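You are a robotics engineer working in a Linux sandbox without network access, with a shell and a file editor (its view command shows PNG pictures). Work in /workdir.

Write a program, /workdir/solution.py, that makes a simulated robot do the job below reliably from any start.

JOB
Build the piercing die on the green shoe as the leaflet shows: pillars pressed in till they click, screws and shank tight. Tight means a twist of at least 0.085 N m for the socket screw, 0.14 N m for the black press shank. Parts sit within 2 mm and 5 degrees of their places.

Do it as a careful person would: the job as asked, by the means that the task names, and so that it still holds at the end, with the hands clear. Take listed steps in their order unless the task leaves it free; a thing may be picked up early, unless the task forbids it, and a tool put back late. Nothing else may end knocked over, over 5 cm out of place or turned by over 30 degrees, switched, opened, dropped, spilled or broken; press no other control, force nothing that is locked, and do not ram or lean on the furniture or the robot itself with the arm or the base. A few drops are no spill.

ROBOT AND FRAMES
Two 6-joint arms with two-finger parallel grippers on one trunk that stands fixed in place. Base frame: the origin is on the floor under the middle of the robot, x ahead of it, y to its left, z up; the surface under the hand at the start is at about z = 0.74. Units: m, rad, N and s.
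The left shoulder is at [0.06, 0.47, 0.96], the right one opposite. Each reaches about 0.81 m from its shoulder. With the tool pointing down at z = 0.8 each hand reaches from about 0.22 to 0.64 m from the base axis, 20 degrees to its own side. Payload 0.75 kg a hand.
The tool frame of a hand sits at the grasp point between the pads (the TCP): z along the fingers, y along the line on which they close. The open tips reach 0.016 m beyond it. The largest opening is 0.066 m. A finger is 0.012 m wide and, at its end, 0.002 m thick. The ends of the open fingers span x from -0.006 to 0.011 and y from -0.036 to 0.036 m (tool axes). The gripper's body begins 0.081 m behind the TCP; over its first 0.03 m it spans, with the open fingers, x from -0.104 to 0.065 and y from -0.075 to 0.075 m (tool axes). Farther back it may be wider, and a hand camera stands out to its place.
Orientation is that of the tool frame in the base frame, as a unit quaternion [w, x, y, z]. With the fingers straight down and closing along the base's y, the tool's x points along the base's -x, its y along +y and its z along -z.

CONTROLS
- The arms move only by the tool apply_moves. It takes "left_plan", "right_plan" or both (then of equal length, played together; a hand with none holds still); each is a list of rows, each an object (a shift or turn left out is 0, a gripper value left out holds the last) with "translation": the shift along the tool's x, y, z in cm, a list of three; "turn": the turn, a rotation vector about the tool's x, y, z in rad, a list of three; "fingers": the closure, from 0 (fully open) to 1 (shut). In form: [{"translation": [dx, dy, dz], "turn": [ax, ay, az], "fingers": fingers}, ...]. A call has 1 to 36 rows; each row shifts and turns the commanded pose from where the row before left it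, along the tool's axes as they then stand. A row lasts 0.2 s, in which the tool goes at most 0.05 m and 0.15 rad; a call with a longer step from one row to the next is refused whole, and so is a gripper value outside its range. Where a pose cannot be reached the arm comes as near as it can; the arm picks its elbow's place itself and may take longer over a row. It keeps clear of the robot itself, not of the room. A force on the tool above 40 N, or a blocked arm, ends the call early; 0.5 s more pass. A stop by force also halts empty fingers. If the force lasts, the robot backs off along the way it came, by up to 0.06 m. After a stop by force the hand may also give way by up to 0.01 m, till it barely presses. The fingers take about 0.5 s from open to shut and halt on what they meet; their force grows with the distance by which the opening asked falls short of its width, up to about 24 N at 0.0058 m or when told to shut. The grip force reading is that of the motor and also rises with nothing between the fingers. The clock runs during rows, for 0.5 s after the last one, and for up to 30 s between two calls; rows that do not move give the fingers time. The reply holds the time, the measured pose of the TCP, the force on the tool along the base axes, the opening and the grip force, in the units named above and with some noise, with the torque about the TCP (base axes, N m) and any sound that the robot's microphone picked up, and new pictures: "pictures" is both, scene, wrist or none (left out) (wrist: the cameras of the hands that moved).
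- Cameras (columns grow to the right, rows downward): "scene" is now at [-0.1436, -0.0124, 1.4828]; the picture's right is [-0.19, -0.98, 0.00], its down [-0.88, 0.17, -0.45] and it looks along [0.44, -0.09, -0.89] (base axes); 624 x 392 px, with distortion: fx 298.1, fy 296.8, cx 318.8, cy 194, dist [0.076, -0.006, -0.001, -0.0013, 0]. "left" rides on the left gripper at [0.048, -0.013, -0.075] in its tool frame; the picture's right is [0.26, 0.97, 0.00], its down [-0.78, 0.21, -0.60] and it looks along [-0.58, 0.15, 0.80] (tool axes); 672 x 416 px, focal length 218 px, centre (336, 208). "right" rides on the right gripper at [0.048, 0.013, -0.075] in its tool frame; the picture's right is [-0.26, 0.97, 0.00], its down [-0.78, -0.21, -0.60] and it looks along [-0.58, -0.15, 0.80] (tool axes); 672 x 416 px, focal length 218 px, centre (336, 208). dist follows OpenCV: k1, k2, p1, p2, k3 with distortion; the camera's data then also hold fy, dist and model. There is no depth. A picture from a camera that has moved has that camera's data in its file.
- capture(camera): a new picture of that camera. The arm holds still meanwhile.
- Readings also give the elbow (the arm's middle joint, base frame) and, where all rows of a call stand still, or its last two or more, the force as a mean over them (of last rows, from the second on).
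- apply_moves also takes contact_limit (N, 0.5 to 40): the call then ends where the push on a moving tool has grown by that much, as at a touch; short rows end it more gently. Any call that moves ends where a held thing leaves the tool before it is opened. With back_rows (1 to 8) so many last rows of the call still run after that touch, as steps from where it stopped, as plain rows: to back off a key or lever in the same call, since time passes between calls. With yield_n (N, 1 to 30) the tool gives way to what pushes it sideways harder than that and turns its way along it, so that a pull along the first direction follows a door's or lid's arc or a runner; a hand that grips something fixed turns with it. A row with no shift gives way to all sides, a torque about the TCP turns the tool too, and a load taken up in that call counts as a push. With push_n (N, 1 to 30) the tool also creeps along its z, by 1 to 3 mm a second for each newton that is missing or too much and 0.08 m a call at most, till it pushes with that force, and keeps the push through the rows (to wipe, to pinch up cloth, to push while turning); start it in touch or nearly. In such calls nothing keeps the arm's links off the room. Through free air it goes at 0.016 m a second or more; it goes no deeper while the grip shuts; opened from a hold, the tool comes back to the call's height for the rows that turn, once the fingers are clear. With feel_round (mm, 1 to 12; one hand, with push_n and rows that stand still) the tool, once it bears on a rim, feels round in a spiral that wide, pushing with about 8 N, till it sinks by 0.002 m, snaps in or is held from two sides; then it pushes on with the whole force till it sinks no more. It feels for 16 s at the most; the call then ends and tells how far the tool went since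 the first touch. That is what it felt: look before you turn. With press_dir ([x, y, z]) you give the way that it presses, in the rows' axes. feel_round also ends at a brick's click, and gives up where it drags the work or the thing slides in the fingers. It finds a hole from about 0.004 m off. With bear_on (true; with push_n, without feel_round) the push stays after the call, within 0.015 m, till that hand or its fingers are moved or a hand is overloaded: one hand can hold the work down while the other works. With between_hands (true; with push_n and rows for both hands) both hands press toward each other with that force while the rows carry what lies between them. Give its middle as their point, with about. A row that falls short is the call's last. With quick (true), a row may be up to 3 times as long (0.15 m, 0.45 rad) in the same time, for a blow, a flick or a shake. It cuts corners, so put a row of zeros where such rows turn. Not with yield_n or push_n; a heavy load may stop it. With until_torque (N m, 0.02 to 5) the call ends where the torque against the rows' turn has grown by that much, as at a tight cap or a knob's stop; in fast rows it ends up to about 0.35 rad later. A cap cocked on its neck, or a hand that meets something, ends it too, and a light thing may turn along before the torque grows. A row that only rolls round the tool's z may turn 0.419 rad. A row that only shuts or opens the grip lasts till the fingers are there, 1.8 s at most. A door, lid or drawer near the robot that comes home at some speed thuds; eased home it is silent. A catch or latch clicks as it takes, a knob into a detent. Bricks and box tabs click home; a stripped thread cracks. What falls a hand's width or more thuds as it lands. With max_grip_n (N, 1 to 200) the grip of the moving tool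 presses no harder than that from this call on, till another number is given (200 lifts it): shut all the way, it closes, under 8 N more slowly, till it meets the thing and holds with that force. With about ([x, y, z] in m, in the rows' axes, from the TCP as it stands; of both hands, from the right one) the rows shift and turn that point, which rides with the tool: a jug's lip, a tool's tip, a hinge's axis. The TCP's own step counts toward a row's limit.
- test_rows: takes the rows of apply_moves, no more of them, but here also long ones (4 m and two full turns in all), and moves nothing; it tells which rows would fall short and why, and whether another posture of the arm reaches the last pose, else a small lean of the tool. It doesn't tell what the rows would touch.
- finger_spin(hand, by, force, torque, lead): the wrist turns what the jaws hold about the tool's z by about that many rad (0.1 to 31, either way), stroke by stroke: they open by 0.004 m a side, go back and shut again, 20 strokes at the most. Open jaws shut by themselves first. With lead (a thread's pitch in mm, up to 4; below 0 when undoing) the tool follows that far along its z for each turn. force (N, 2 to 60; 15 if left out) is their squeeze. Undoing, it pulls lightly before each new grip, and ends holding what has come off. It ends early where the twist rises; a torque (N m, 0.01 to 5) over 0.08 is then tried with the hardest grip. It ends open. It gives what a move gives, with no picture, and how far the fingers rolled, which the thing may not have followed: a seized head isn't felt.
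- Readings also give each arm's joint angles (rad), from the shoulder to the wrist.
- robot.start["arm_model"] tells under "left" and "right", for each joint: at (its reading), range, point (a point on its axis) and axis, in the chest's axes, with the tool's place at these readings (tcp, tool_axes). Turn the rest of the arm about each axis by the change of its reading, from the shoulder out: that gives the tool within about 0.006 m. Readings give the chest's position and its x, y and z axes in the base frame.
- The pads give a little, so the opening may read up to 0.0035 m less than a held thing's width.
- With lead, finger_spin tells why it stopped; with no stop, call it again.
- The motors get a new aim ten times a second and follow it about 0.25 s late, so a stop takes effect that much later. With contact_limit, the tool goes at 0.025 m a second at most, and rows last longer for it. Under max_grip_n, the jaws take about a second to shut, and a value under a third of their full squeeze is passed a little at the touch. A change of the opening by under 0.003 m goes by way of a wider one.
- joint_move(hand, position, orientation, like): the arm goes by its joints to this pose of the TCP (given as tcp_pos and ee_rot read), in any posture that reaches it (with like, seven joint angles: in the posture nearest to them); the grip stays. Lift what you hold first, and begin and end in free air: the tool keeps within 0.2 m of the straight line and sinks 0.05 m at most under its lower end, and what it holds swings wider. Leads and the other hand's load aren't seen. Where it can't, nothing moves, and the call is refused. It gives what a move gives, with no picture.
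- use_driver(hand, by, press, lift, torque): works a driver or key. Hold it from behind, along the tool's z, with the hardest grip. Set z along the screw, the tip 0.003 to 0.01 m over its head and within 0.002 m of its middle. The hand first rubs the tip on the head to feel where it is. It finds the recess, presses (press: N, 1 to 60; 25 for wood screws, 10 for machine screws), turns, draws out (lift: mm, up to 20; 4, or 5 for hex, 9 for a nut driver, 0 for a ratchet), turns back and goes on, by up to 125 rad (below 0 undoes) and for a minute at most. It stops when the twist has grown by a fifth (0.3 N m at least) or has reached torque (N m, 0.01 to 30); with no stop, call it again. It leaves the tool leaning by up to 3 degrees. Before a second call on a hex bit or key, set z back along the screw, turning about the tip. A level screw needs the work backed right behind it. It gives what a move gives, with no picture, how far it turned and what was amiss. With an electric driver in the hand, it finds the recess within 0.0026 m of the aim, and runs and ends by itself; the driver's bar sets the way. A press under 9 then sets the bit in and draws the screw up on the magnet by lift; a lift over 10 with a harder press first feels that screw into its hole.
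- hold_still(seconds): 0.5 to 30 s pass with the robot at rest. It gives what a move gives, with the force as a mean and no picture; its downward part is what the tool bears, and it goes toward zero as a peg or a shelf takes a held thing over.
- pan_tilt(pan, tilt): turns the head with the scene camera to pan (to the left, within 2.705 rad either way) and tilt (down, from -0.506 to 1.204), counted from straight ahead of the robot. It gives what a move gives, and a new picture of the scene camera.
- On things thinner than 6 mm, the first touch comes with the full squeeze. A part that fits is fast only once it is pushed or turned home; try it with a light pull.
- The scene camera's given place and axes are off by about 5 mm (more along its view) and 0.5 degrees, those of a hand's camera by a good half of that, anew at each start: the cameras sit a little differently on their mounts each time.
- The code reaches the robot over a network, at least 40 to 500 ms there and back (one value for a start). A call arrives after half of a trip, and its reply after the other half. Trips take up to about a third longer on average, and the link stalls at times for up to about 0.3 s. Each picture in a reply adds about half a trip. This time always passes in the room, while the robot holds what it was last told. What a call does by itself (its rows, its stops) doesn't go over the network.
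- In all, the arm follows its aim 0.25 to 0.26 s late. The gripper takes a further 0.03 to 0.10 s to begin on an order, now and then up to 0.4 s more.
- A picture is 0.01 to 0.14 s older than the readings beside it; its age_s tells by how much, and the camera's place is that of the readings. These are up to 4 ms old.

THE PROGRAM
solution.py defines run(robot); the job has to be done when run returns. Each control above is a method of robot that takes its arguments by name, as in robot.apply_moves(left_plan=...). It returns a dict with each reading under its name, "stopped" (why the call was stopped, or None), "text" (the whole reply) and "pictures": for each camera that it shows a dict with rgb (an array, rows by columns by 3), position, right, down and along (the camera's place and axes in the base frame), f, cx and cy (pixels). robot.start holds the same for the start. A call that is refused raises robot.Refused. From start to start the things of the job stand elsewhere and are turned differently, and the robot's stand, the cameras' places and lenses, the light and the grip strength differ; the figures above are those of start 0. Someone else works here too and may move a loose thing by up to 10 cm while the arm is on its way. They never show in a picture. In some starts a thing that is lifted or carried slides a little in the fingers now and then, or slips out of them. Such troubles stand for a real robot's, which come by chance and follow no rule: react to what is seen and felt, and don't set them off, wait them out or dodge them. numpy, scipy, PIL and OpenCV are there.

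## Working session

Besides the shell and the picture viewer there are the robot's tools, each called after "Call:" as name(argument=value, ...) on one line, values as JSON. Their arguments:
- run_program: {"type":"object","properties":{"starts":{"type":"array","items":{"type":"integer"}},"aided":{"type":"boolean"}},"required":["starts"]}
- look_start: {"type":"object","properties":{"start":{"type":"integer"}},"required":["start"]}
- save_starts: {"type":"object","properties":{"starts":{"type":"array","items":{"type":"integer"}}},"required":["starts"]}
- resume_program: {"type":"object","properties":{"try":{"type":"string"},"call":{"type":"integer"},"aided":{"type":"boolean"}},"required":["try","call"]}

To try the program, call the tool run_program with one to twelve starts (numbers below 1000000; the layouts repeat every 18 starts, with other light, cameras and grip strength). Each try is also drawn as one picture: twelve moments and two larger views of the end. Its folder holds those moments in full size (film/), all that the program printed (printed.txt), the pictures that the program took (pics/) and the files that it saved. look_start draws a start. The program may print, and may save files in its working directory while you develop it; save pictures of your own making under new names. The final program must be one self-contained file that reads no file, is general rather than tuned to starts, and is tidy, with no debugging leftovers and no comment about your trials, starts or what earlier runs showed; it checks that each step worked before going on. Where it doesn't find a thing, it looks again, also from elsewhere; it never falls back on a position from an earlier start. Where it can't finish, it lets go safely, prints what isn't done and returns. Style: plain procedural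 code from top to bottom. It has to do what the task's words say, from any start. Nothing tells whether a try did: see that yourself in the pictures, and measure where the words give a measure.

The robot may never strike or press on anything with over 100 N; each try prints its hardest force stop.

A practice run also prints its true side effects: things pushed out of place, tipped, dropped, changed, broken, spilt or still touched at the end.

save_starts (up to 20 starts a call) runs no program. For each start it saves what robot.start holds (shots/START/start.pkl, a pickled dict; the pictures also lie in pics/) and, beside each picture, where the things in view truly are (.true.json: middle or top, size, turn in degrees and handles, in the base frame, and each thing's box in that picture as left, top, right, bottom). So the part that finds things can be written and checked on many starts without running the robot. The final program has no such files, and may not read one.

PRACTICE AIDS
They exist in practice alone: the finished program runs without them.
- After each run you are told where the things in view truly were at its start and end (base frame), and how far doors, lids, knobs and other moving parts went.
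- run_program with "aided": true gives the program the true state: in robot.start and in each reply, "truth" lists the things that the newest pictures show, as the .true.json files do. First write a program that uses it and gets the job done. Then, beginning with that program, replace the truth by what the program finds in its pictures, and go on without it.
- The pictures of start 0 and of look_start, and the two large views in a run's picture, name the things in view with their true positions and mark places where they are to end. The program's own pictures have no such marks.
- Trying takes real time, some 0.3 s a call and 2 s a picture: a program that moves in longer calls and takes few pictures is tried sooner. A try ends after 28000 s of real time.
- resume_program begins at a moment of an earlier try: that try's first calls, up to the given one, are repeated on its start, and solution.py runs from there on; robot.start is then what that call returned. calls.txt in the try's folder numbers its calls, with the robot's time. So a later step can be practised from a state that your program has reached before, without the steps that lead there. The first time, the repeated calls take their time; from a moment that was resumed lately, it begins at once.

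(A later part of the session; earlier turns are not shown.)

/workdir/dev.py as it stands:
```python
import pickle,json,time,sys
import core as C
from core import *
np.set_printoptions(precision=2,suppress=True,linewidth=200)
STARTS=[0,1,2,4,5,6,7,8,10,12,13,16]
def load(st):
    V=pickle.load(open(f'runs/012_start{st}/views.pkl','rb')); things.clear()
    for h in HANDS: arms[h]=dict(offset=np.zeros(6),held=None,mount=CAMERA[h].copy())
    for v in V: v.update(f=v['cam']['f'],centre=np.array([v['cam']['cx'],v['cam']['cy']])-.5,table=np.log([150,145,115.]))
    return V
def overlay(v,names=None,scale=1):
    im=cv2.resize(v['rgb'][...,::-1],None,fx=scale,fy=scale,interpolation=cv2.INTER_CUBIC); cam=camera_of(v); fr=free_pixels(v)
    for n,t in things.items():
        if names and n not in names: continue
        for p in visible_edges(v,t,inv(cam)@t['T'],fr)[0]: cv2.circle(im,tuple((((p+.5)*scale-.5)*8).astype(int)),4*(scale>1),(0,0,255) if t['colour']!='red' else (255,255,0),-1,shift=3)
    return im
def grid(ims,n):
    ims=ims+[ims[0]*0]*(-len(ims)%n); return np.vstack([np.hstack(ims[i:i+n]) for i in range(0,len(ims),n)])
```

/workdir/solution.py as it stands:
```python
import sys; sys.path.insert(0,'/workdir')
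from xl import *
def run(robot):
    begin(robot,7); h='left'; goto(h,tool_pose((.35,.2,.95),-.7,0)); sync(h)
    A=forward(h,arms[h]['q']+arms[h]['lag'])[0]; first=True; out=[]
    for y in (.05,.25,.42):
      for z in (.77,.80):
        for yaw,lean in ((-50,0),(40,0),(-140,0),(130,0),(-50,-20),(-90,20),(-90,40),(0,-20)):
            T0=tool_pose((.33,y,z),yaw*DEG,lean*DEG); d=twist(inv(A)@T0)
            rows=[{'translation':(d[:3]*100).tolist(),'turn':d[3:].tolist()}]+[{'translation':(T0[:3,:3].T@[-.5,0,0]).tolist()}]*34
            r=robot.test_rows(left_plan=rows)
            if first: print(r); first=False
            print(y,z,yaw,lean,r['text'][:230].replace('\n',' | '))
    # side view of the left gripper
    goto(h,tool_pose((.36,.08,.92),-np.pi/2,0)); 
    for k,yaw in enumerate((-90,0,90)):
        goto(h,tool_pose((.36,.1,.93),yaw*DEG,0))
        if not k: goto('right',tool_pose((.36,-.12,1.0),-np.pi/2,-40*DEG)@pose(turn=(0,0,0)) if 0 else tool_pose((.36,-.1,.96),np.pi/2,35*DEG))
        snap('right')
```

View /workdir/start0/pics/000_scene.png

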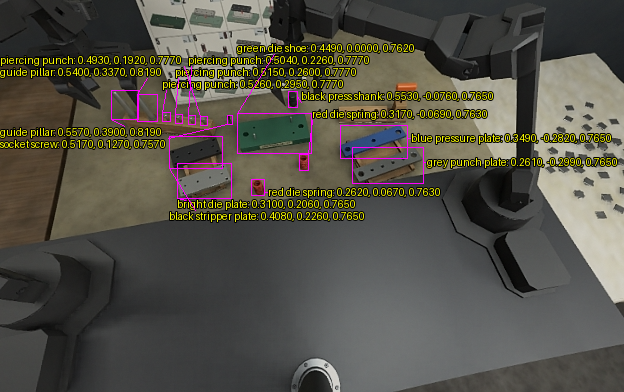

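View /workdir/v/plan18.png

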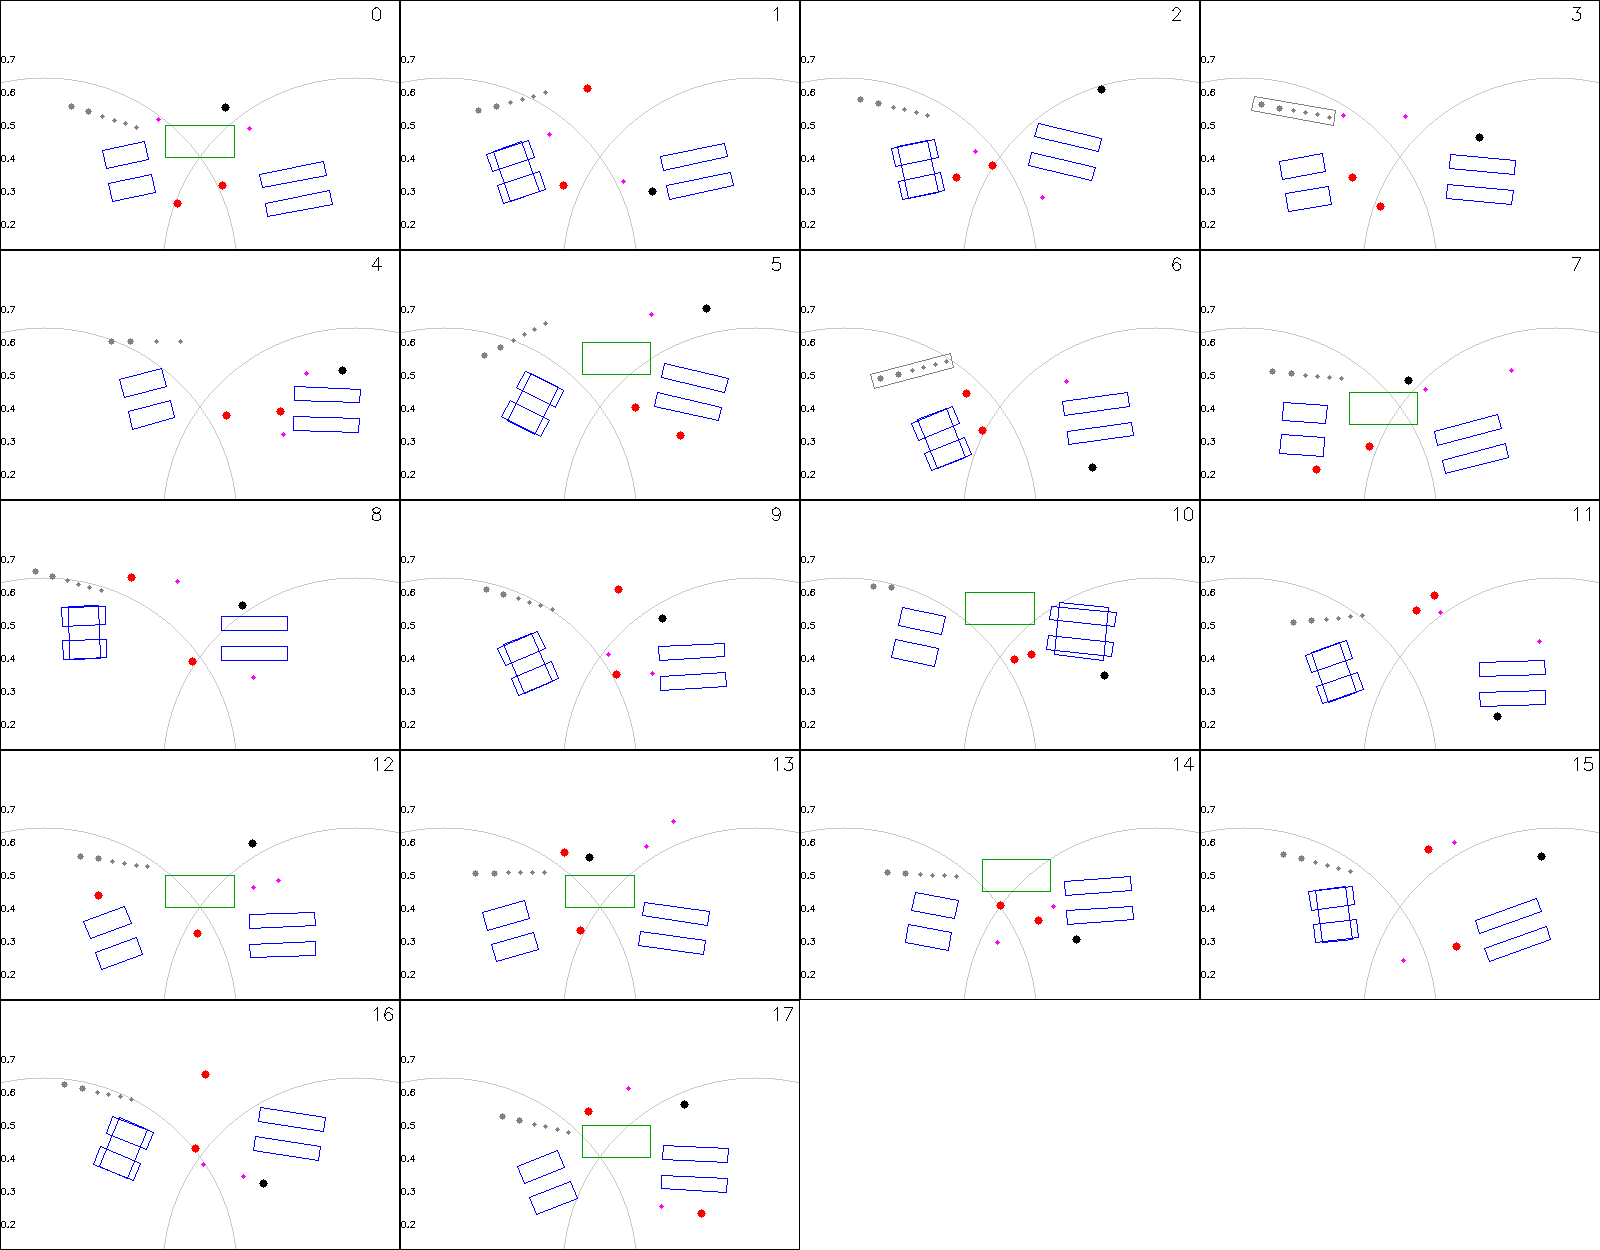

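```bash
cd /workdir; cat t16.py t17.py t18.py | head -80; cat runs/025_start10/solution.py; cat runs/028_start7/solution.py
```

```text
from dev import *
ims=[]
for a in sys.argv[1:]:
    st,*ks=[int(x) for x in a.split(',')]
    V=load(st); a,t=pickle.load(open(f'v/found{st}.pkl','rb')); arms.update(a); things.update(t)
    for k in ks: ims.append(overlay(V[k],None,1.4)[:400])
cv2.imwrite('v/a.png',grid(ims,2))
from dev import *
def rect(V,ks,c,yaw,z,L=.15,W=.05):
    g=np.arange(-L,L,.0005); h=np.arange(-W,W,.0005); P=carry(about_z(yaw*DEG,(*c,z)),np.stack([*np.meshgrid(g,-h),np.zeros((len(h),len(g)))],-1))
    ims=[cv2.remap(V[k]['rgb'][...,::-1],project(V[k],carry(inv(camera_of(V[k])),P)).astype(np.float32),None,cv2.INTER_CUBIC) for k in ks]
    im=np.mean(ims,0).astype(np.uint8)
    for x in range(0,600,20): cv2.line(im,(x,0),(x,14 if x%100==0 else 6),(0,0,255))
    for y in range(0,200,20): cv2.line(im,(0,y),(14 if y%100==0 else 6,y),(0,0,255))
    cv2.putText(im,str(z),(20,190),0,.5,(0,255,255)); return im
ims=[]
V=load(12); a,t=pickle.load(open('v/found12.pkl','rb')); arms.update(a)
for z in (.744,.758,.762,.766,.802,.85): ims.append(rect(V,(15,16),(.543,-.222),-85,z))
V=load(5); a,t=pickle.load(open('v/found5.pkl','rb')); arms.update(a)
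for z in (.744,.781,.804): ims.append(rect(V,(3,),(.609,.257),-63,z))
cv2.imwrite('v/a.png',grid(ims,3))
from dev import *
import cProfile,pstats
V=load(5); add_thing('base',pose((-.01,0,.74)))
def f():
    map_shoe(V); map_table(V); map_plates(V)
cProfile.run('f()','v/prof'); pstats.Stats('v/prof').sort_stats('tottime').print_stats(14)
ims=[]
for st in (1,5,8,12):
    V=load(st); a,t,tt=pickle.load(open(f'v/found{st}.pkl','rb')); arms.update(a); things.update({k:x for k,x in t.items() if kind_of(k) in PLATES+('shoe','leaflet','base','short rest','long rest')})
    for c,hs in (('wood',[.766]),('table',[.766]),('steel',[.803])):
        m=ground_map(V,c,hs); im=cv2.applyColorMap((m.T[::-1,::-1]*255).astype(np.uint8),cv2.COLORMAP_INFERNO); cv2.putText(im,f'{st} {c}',(4,16),0,.6,(0,255,0),2); ims.append(im[:190])
cv2.imwrite('v/a.png',grid(ims,3))
import sys; sys.path.insert(0,'/workdir')
from xl import *
def truth(r,n):
    return [(t['centre'],t['yaw'],t['tilt'],{k:v for k,v in t.items() if k not in('name','centre','yaw','tilt','size','box','foot_top_z')}) for t in r.get('truth',{}) if n in t['name']] if isinstance(r.get('truth'),list) else r.get('truth')
def drag(robot):
    begin(robot,10); things['shoe'].update(KINDS['shoe']); G={}
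    for h,d in zip(HANDS,DOWELS):
        p=on_shoe(*d,36)[:3,3]; lean=[l for l in range(10,60,5) if strain(h,gpose(p,bearing(h,p),l*DEG)@pose((0,0,-.04)))<1.5][0]
        G[h]=gpose(p,bearing(h,p),lean*DEG); print(h,lean)
        goto(h,G[h]@pose((0,0,-.04))); stay(h,1,fingers=.03); v=snap(h); refit(v,'shoe',spread_of(2,.5,.2,.5))
        p=on_shoe(*d,36)[:3,3]; G[h]=gpose(p,bearing(h,p),lean*DEG)
        move(h,G[h],.4,relax=True); settle(h,G[h],1*MM); print(six(twist(inv(G[h])@tool_now(h)))); print(stay(h,1,fingers=0)[h+'_opening']); snap(h)
    for k in range(2):
        N=12; sh=np.cumsum(np.minimum(np.minimum(np.arange(N)+1,N-np.arange(N)),3)); sh=sh/sh[-1]
        P={h:[inverse(h,pose((-.035*(k+s),0,0))@G[h]) for s in sh] for h in HANDS}
        r=follow(P,touching=True)
        for h in HANDS: print(h,six(twist(inv(pose((-.035*(k+1),0,0))@G[h])@tool_now(h))),(tool_now(h)-G[h])[:3,3]*1e3,r[h+'_ft_force'],r[h+'_opening'])
    things['shoe']['T']=pose(np.mean([(tool_now(h)-G[h])[:3,3]*[1,1,0] for h in HANDS],0))@things['shoe']['T']
    for h in HANDS:
        stay(h,1,fingers=.03); move(h,tool_now(h)@pose((0,0,-.05)),.4,touching=True); sync(h); v=snap(h); refit(v,'shoe',spread_of(4,.5,.2,2)); park(h)
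def screw(robot):
    resume(robot,'020_start7','screw0'); h='right'; n='screw 0'; t=things[n]; s=1
    for k in things.values(): k.update(KINDS[k['kind']])
    things['stripper']['T'][2,3]=.773; things['die plate']['T'][2,3]=.762; t['T'][2,3]=.7615
    p=carry(t['T'],(0,0,.034)); G=lambda: tool_pose(carry(t['T'],(0,0,.034)),bearing(h,p),0)@pose((0,0,-.016+.004))
    H=raised(G(),.02); q=inverse(h,H); q[5]=-2.6; H=forward(h,q+arms[h]['offset'])[0]
    goto(h,raised(G(),.02),.85); roll(h,-2.6,fingers=.02); sync(h); settle(h,H); v=snap(h); print(truth(C.robot.last,'screw')); refit(v,'stripper',spread_of(1.5,.3,.2,.5)); refit(v,n,spread_of(1.5,.3,.3,.01))
    move(h,raised(H,-.018),.3); trim_=lambda: follow({h:[wrist_step(h,carry(tool_now(h),(0,0,.012)),p-carry(tool_now(h),(0,0,.012)))]},touching=True)
    err=lambda: (carry(tool_now(h),(0,0,.016))-[*p[:2],.783])*1e3
    print('at',err()); trim_(); print('trim',err())
    z=.7915
    for k in range(12):
        low=carry(tool_now(h),(0,0,.016))[2]-max(z,.7848)
        if low>.0005: dip(h,low)
        e=err(); r=roll(h,2.6*s,fingers=0); e1=err(); z-=.0008
        print('stroke',k,'%.1f s'%r['time_s'],e,e1,r[h+'_opening'],r[h+'_wrist_torque'],r[h+'_ft_force'])
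        r=roll(h,-2.6*s,fingers=.02); v=snap(h); print('    ',err(),truth(C.robot.last,'screw'),C.robot.last[h+'_wrist_torque']); 
        if np.hypot(*err()[:2])>1.5: trim_()
    move(h,raised(tool_now(h),.04),.4,touching=True); sync(h); check(h,('shoe','stripper',n))
def run(robot):
    (screw if robot.start['time_s']>1 else drag)(robot)
import sys; sys.path.insert(0,'/workdir')
from xl import *
def truth(n,r=None):
    r=r or C.robot.last
    return [(t['centre'],t['yaw'],t['tilt']) for t in r.get('truth',[]) if n in t['name']]
def screw(robot):
    resume(robot,'020_start7','screw0'); h='right'; n='screw 0'; t=things[n]; s=1; take_readings(robot.start); sync(h); p=t['T'][:3,3]
    err=lambda: (carry(tool_now(h),(0,0,.016))-[*p[:2],.783])*1e3
    print(err(),arms[h]['q'])
    for k in range(7):
        q0=arms[h]['q'][5]; r=roll(h,q0+.7,fingers=0,pace=.2,until_torque=.05); print('short',k,'%.2f'%(arms[h]['q'][5]-q0),err(),r[h+'_opening'],r[h+'_wrist_torque'],arms[h]['lag']*1e3)
        stay(h,1,fingers=.018); v=snap(h); print('    ',err(),truth('screw')[:1],C.robot.last[h+'_wrist_torque'])
        if np.hypot(*err()[:2])>1.5: follow({h:[wrist_step(h,carry(tool_now(h),(0,0,.012)),p-carry(tool_now(h),(0,0,.012)))]},touching=True)
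    for tq in (.09,.12,.16,.25):
        roll(h,-1,fingers=.018); 
        if np.hypot(*err()[:2])>1.5: follow({h:[wrist_step(h,carry(tool_now(h),(0,0,.012)),p-carry(tool_now(h),(0,0,.012)))]},touching=True)
        r=C.robot.finger_spin(hand=h,by=1.0,force=30,torque=tq,lead=1); take_readings(r); sync(h); v=snap(h); print('spin',tq,err(),arms[h]['q'][5],truth('screw')[:1],r[h+'_opening'])
def rest(robot):
    resume(robot,'020_start7','pillar')
    for k in things.values(): k.update(KINDS[k['kind']])
    things['stripper']['T']=on_shoe(0,0,33); things['die plate']['T']=on_shoe(0,0,22); things['pillar 1']['T']=on_shoe(-83,0,5.5); things['shoe']['T'][2,3]=.74
    h='left'
    n='pillar 0'; pick(h,n,.06,25,d=.012,w=.034,lift=.04); S=on_shoe(83,0,5.5); insert(h,S,.0165,z=.97,hard=True)
    for dd in (.008,.012,.016):
        r=dip(h,dd); print(dd,(things[n]['T'][2,3]-S[2,3])*1e3,ft(h))
    leave(h,.034,S,back=.07); print(truth('pillar')); save('pillar2')
    n='spring 0'; pick(h,n,.036,5,d=.008,w=.045); S=on_shoe(-83,0,27); insert(h,S,.089,z=.97); leave(h,.045,S,back=.08); print(truth('spring')); park(h); save('spring0')
    h='right'; n='spring 1'; pick(h,n,.036,20,d=.008,w=.045); S=on_shoe(83,0,27); insert(h,S,.089,z=.97); leave(h,.045,S,back=.08); print(truth('spring')); save('spring1')
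    n='punch plate'; pick(h,n,.0075,10); S=on_shoe(0,0,73); insert(h,S,.043,z=.9); leave(h,.06,S,back=.07); print(truth('grey')); check(h,('shoe',n)); park(h); save('grey')
def run(robot):
    (screw if robot.start['time_s']>250 and robot.start['right_tcp_pos'][2]<.9 else rest)(robot)
```

```bash
cd /workdir; cat runs/020_start7/solution.py; cat runs/020_start7/out.txt | cut -c1-170 | head -150
```

```text
import sys; sys.path.insert(0,'/workdir')
from xl import *
def run(robot):
    resume(robot,'016_start7','b'); h='left'
    for n,t in things.items(): t.update(KINDS[t['kind']])
    S=on_shoe(0,0,20); insert(h,S,.0225,z=.85); leave(h,.066,S); check(h,('shoe','die plate')); save('die')
    pick(h,'stripper',.0075,10); S=on_shoe(0,0,31); insert(h,S,.0115,z=.87); leave(h,.066,S); check(h,('shoe','stripper')); park(h); save('stripper')
    h='right'
    n='screw 0'; pick(h,n,.031,5,w=.026); S=on_shoe(57,-21,20); insert(h,S,.021); leave(h,.02,S); save('screw0')
    spin(h,n,.0325,1.0,.12,.02,d=.003); park(h); save('spun0')
    h='left'
    n='pillar 1'; pick(h,n,.06,5,d=.012,w=.034,lift=.04); S=on_shoe(-83,0,4); insert(h,S,.016,z=.97,hard=True); save('p')
    for dd in (.008,.012,.016,.02,.025):
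        r=dip(h,dd); print(dd,(things[n]['T'][2,3]-S[2,3])*1e3,ft(h))
        if 'click' in r['text']: break
    v=snap(h); refit(v,n,spread_of(1.5,3,2,.01)); leave(h,.034,S,back=.07); check(h,('shoe',n)); save('pillar')
   hover [ 2.51  1.22 28.21  0.17 -0.54  0.21]
   trim [ 0.72  0.11 26.72 -0.02 -0.06  0.04]
   dip [-0.15 -0.71 19.62 -0.3   0.3  -0.04] [-1.2  1.5 -0.5]
   low [-0.17 -0.5  17.95 -0.16  0.33 -0.1 ] [-0.3  0.5  0.6]
   low [-0.16 -0.5  17.14 -0.16  0.34 -0.09] [ 0.4  0.2 -0.1]
   stir [-0.2  -0.6  13.3  -0.37  0.36 -0.29] [ 2.7 -2.5 -2.3]
   low [ 0.06 -0.87  1.58 -0.53  0.36 -0.4 ] [-2.1  3.9  0.1]
   low [ 0.21 -0.79  0.56 -0.54  0.27 -0.41] [-5.4  7.5  3.3]
   fit 35 die plate 0.88 296 [-0.01  0.04  0.01  0.24 -0.49  0.08]
   seen [ 0.18 -0.61  0.59 -0.21 -0.17 -0.41]
   fit 42 shoe 0.90 194 [-0.07 -0.26  0.12 -0.04  0.01 -0.12]
   fit 42 die plate 0.87 206 [ 0.12 -0.41  0.52  0.05 -0.05 -0.17]
== state die call 42
   fit 45 stripper 0.87 262 [-0.21  0.07 -0.78 -0.04  0.07 -0.06]
   at grasp [-0.04  0.47 -0.64 -0.04  0.04 -0.17]
   grip stripper 0.0559 33.3
   lift [1.8  0.4  3.15] [  0.2   2.1 -13.8]
   fit 53 stripper 0.80 301 [ 0.26  0.43 -0.57  0.04 -0.13 -0.13]
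   hover [ 0.48 -0.63 13.96 -0.18  0.04 -0.24]
   trim [ 0.78  0.42 13.47 -0.01 -0.13  0.01]
   dip [ 0.01 -0.25  8.48 -0.09  0.01  0.07] [ 1.  -0.4  0.2]
   low [-0.22 -0.47  7.29 -0.14  0.08  0.07] [-6.6  7.6  0.6]
   stir [-0.02  0.11  4.97 -0.14  0.08  0.23] [-4.1  4.1 -1.1]
   low [ 0.22  0.04  0.26 -0.15 -0.11 -0.1 ] [-3.3  3.8  5. ]
   fit 64 stripper 0.81 302 [-0.55 -0.01  0.3  -0.42  0.06 -0.03]
   seen [-0.22  0.13  0.57 -0.56 -0.07 -0.13]
   fit 72 shoe 0.91 183 [ 0.18 -0.02  0.22 -0.02 -0.   -0.06]
   fit 72 stripper 0.81 228 [ 0.56  0.1   0.34  0.05  0.02 -0.1 ]
== state stripper call 76
   fit 80 screw 0 0.92 53 [ 2.85  0.39 -0.01 -0.01  0.   -0.  ]
   at grasp [-0.47  0.51 -0.5  -0.17 -0.05 -0.05]
   grip screw 0 0.0086 32.9
   lift [-0.07  0.87 -1.37] [ 1.   1.4 -7.3]
   fit 88 screw 0 0.83 38 [ 0.84 -0.47  0.08 -0.87  0.29 -0.01]
   hover [-0.68 -0.85 24.21  0.06 -0.21  0.05]
   trim [ 0.03 -0.49 21.34  0.29 -0.19 -0.05]
   dip [-1.36 -0.71 15.17  0.11  0.42 -0.04] [ -7.2 -11.3   4.2]
   low [-1.58 -1.1   3.85  0.03  0.67 -0.08] [-2.4 -2.4  4.9]
   low [-1.21 -1.07 -1.56  0.03  0.63 -0.09] [3.  3.7 6. ]
   fit 97 screw 0 0.00 0 [0. 0. 0. 0. 0. 0.]
   seen [-1.14 -0.99 -1.56  0.04  0.62 -0.09]
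== state screw0 call 101
   fit 105 screw 0 0.66 32 [-0.45 -0.36 -0.21  0.01 -0.01  0.  ]
   at [ 0.01 -0.56  0.42  0.09  0.15 -0.15]
   # 108 finger_spin the arm has no room for the strokes ['fingers rolled: 2.67', 'strokes: 5', 'stopped: the arm has no room for the strokes']
   spin 223.2 [  2.84  -1.32   5.47   0.12   1.18 177.81] 0.0089 [-0.28, 0.12, 0.05]
   # 109 capture None ['taken']
   fit 113 screw 0 0.88 32 [ 0.58  0.57 -0.17 -0.01  0.02  0.  ]
== state spun0 call 116
   fit 120 pillar 1 0.73 177 [-1.27  0.35  0.09 -0.04  0.06 -0.  ]
   at grasp [ 0.68 -0.05  0.12  0.1   0.1  -0.1 ]
   grip pillar 1 0.0152 33.3
   lift [-0.77  0.51 -0.02] [ 0.  -0.1 -9.9]
   fit 128 pillar 1 0.72 150 [-0.29 -0.19  0.27 -0.41 -0.76  0.  ]
   hover [-1.36  0.62 17.9  -0.02 -0.    0.03]
   trim [-0.11  0.8  16.84  0.12 -0.25  0.12]
   dip [-1.51  0.61 11.92  0.15  0.18  0.17] [-4.4  3.3  1.8]
   low [-2.53  0.79  8.92  0.22  0.45  0.16] [ 1.2 -1.2  2.8]
   low [-1.81  0.64  0.91  0.22  0.38  0.14] [ 1.7 -2.3  7.2]
   # 137 apply_moves None ['heard: snap']
   fit 137 pillar 1 0.74 138 [ 1.13 -0.43  0.13 -0.38 -1.24 -0.  ]
   seen [-0.28 -0.16  0.52 -0.2  -0.96  0.12]
== state p call 137
0.008 0.5211367324899907 [-4.9  5.8 11.3]
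0.012 0.43272563454965773 [-0.9  0.6 16.3]
0.016 0.4377451994381776 [-6.8  8.1 17. ]
0.02 0.41116584860378946 [-6.1  4.3 21.1]
0.025 -1.4861443448610512 [ 0.1 -0.3 25.4]
   fit 143 pillar 1 0.73 137 [-0.14  0.14  1.97  0.08 -0.05  0.  ]
   fit 150 shoe 0.93 165 [-0.19 -0.08  0.06 -0.03  0.01  0.02]
   fit 150 pillar 1 0.52 42 [ 0.36 -0.73 -0.06  0.01  0.    0.  ]
== state pillar call 150
```

```bash
cd /workdir; cat runs/025_start10/out.txt | cut -c1-220; echo; cat runs/027_start7/out.txt | cut -c1-260 | head -50; cat runs/028_start7/out.txt | cut -c1-170 | head -60
```

```text
left 15
   fit 8 shoe 0.90 254 [-0.18 -1.13 -0.83  0.01 -0.03 -0.12]
[ 0.44  0.13  2.84  0.06 -0.06 -0.23]
0.0056
right 20
   fit 21 shoe 0.83 267 [ 0.37  0.53  0.44  0.1  -0.05  0.02]
[ 0.8  -0.59  0.06  0.2   0.12 -0.  ]
0.0058
left [-1.32  5.2   2.66 -0.19 -0.47 -0.37] [-30.07   2.58  -2.23] [22.7, -18.5, -7.0] 0.0056
right [-3.58 -1.22 -1.26  0.2  -0.73 -0.  ] [-31.95   0.88   2.4 ] [19.6, 16.3, -4.3] 0.0058
left [-1.23  5.27  2.02 -0.49 -0.42 -0.62] [-65.22   2.8   -1.63] [20.8, -16.8, -6.0] 0.0056
right [-3.34 -2.04 -1.38 -0.06 -0.72  0.01] [-66.64   0.08   2.43] [17.9, 16.5, -4.7] 0.0058
   fit 32 shoe 0.89 280 [ 0.13  0.33 -0.33  0.01 -0.01 -0.97]
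   fit 38 shoe 0.79 296 [ 0.99 -1.   -0.24  0.01  0.06 -0.54]

[ 0.12 -0.61  1.48] [ 0.97  0.95  0.92 -0.02  1.3  -2.59]
short 0 0.69 [ 0.03 -0.9   1.29] 0.0082 [0.04, 0.09, 0.03] [ -0.11 -29.71  -8.49  -0.05   4.01  10.2 ]
     [-0.3  -1.24  1.76] [([0.377, -0.008, 0.772], 74.0, 0)] [0.25, -0.11, 0.01]
short 1 0.70 [-0.4  -1.05  1.87] 0.0083 [-0.18, 0.26, 0.01] [ -0.85 -29.8   -6.27   0.7   -1.94   2.2 ]
     [-0.43 -1.39  1.87] [([0.377, -0.008, 0.772], 34.0, 0)] [0.07, 0.03, 0.01]
   # 109 apply_moves stopped in row 6 (right hand): the torque grew by the amount asked; the commanded pose is now the measured one []
short 2 0.44 [-0.43 -1.39  1.97] 0.0081 [0.27, -0.14, -0.09] [0. 0. 0. 0. 0. 0.]
     [-0.96 -1.83  2.53] [([0.377, -0.008, 0.772], 9.0, 0)] [0.11, -0.02, -0.06]
short 3 0.67 [-0.3  -0.13  3.31] 0.0083 [0.17, -0.14, 0.19] [-0.64 -6.55  0.64  2.83  2.93 35.2 ]
     [-1.49 -0.6   3.59] [([0.377, -0.008, 0.772], -13.0, 0)] [0.03, -0.02, -0.03]
   # 117 apply_moves stopped in row 6 (right hand): the held thing left the tool; the commanded pose is now the measured one []
short 4 0.67 [1.13 0.6  7.73] 0.0001 [0.24, -0.11, -0.05] [0. 0. 0. 0. 0. 0.]
     [0.82 0.19 7.31] [([0.377, -0.008, 0.772], -40.0, 0)] [-0.13, 0.09, 0.0]
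short 5 0.70 [1.82 1.18 7.63] 0.0 [-0.25, 0.12, 0.04] [-0.26 -7.48 -2.22  1.9   6.33  7.2 ]
     [1.08 1.89 8.15] [([0.377, -0.008, 0.772], -40.0, 0)] [0.13, -0.07, 0.02]
short 6 0.70 [2.31 0.41 8.61] 0.0001 [0.11, -0.17, 0.04] [ 0.39 -8.59  1.3   1.7  -1.47  5.2 ]
     [1.9  1.18 8.35] [([0.377, -0.008, 0.772], -40.0, 0)] [-0.22, 0.23, 0.0]
   # 130 finger_spin the jaws are shut, and hold nothing ['fingers rolled: 0.0', 'strokes: 0', 'stopped: the jaws are shut, and hold nothing']
spin 0.09 [ 1.23 -0.07 11.18] -0.991 [([0.377, -0.008, 0.772], -40.0, 0)] 0.0001
   # 134 finger_spin the jaws are shut, and hold nothing ['fingers rolled: 0.0', 'strokes: 0', 'stopped: the jaws are shut, and hold nothing']
spin 0.12 [ 1.38 -0.32  9.99] -1.004 [([0.377, -0.008, 0.772], -40.0, 0)] 0.0
   # 138 finger_spin the jaws are shut, and hold nothing ['fingers rolled: 0.0', 'strokes: 0', 'stopped: the jaws are shut, and hold nothing']
spin 0.16 [ 1.29 -0.52  9.6 ] -0.998 [([0.377, -0.008, 0.772], -40.0, 0)] 0.0
   # 143 finger_spin the jaws are shut, and hold nothing ['fingers rolled: 0.0', 'strokes: 0', 'stopped: the jaws are shut, and hold nothing']
spin 0.25 [0.05 0.49 8.25] -1.002 [([0.377, -0.008, 0.772], -40.0, 0)] 0.0
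   fit 154 pillar 0 0.68 194 [-1.59  0.12 -0.09  0.03 -0.01  0.  ]
   at grasp [-0.15  0.01 -0.15  0.05 -0.08  0.1 ]
   grip pillar 0 0.0151 32.7
   lift [ 0.12 -0.81  0.96] [ -2.1  -0.2 -10.4]
   fit 162 pillar 0 0.63 205 [ 0.18 -0.55 -0.47 -0.24  0.14 -0.  ]
   hover [ 1.12  0.52 21.19  0.   -0.19  0.14]
   trim [ 0.9   0.03 19.16 -0.16 -0.25  0.04]
   dip [-0.58 -0.39 13.12 -0.28  0.12 -0.05] [-2.5  1.8  1.8]
   low [-0.77 -0.08 11.26 -0.18  0.22  0.33] [-7.3  9.1  2. ]
   low [-0.29 -0.12  0.21 -0.28  0.23  0.17] [ 0.  -1.5  5.5]
   fit 170 pillar 0 0.71 152 [ 0.01 -0.31  0.08 -0.39  0.46 -0.  ]
   seen [-0.21 -0.36  0.19 -0.66  0.68  0.18]
   # 171 apply_moves None ['heard: snap']
0.008 -0.8971815083995693 [-1.9  1.6  9.9]
0.012 -0.8084374399410788 [-4.6  3.9 10. ]
0.016 -0.8955088919921916 [-8.   8.4 13.6]
[([0.399, -0.033, 0.8], -141.0, 0), ([0.399, 0.133, 0.8], -123.0, 0)]
== state pillar2 call 177
   fit 181 spring 0 0.89 109 [-0.96 -1.34 -0.4  -0.   -0.04  0.  ]
   at grasp [  0.52   1.1  -39.88   0.08  -0.12  -0.41]
   grip spring 0 0.0 24.3
   lift [-1.89  2.58 -4.83] [-0.1  1.6 -9.7]
   fit 190 spring 0 0.37 92 [ 0.48 -1.12 -0.04 -0.64 -1.79  0.  ]
   hover [-0.67 -0.63 91.75 -0.08  0.03  0.  ]
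   trim [-0.13 -0.18 89.12 -0.12  0.2   0.22]
   dip [-0.57  0.16 83.57  0.24  0.48  0.21] [ 1.1 -0.7  3.7]
   low [-1.04  0.62 70.66  0.37  0.56  0.2 ] [ 2.5 -1.9  4.6]
   low [-1.25  1.08 59.35  0.41  0.56  0.05] [ 2.1 -2.8  5.1]
   low [-1.22  0.81 47.92  0.31  0.61  0.04] [ 2.2 -3.7  5.6]
   low [-1.83  1.57 36.2   0.37  0.62 -0.08] [ 2.2 -2.4  4.7]
   low [-2.69  2.41 24.59  0.33  0.69 -0.05] [ 3.  -2.   5.7]
   low [-2.65  2.49 19.53  0.03  0.46 -0.13] [ 2.4 -2.  18.3]
   low [-2.2   1.96 19.47 -0.3   0.19 -0.24] [-0.9  1.1 24. ]
   stir [-2.66  2.05 19.65 -0.41  0.38 -0.52] [ 1.4  0.  12.8]
   low [-1.61  1.48 19.56 -0.73 -0.32 -0.73] [-0.3  0.7 23.8]
   stir [-1.75  1.84 19.61 -0.65 -0.53 -0.59] [-6.   4.6  7.1]
   low [-1.02  0.88 19.47 -1.04 -0.83 -0.58] [-0.9  2.  23.4]
   stir [-0.96  1.36 19.51 -0.99 -1.02 -0.49] [-4.4  2.8 10.5]
   low [-0.3   0.21 19.51 -1.6  -1.34 -0.43] [-2.7  1.1 23.9]
   stir [-6.46  4.26  9.73 -0.34 -0.12 -0.7 ] [-1.2  0.9 11.5]
   low [-8.05  6.7   0.11 -0.2  -0.07 -0.61] [-11.    9.4   7.8]
   fit 212 spring 0 0.46 97 [-0.03  2.7  -0.12 -5.64  0.79 -0.  ]
   seen [-8.06  9.46 -0.12 -5.81  0.78 -0.74]
[([0.215, 0.253, 0.763], 137.0, 0), ([0.282, 0.091, 0.763], -173.0, 0)]
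== state spring0 call 217
   fit 223 spring 1 0.68 108 [-0.24 -1.53 -0.15 -0.02  0.01 -0.  ]
   at grasp [-0.05 -0.33 -0.66  0.07  0.09 -0.27]
   grip spring 1 0.0251 32.7
   lift [-0.55 -1.6  -6.  ] [ 0.6 -0.9 -8.3]
   fit 230 spring 1 0.90 91 [ 1.13  0.51 -1.74 -0.81  0.27  0.  ]
   hover [ 0.13  0.34 92.58  0.14 -0.17  0.27]
   trim [ 0.13  0.34 92.58  0.14 -0.17  0.27]
   dip [-0.06 -1.64 85.24 -0.57 -0.12  0.41] [-1.8 -2.6  3.5]
   low [ 0.06 -1.27 84.46 -0.53 -0.13  0.41] [1.5 1.9 4.6]
   stir [-0.3  -1.88 81.41 -0.85 -0.04  1.1 ] [0.2 0.7 3.6]
   low [-0.3  -1.89 70.31 -0.75 -0.08  1.1 ] [1.3 1.9 4.9]
   low [ 0.42 -0.87 61.54 -0.58 -0.26  1.15] [2.  1.4 6.6]
   low [ 0.6  -0.19 50.42 -0.63 -0.2   1.05] [2.8 0.8 5.2]
   low [ 0.9   0.04 41.82 -0.44 -0.31  1.02] [2.7 1.5 5.6]
   low [ 0.99  0.34 30.83 -0.32 -0.47  1.3 ] [2.5 2.2 5.4]
```

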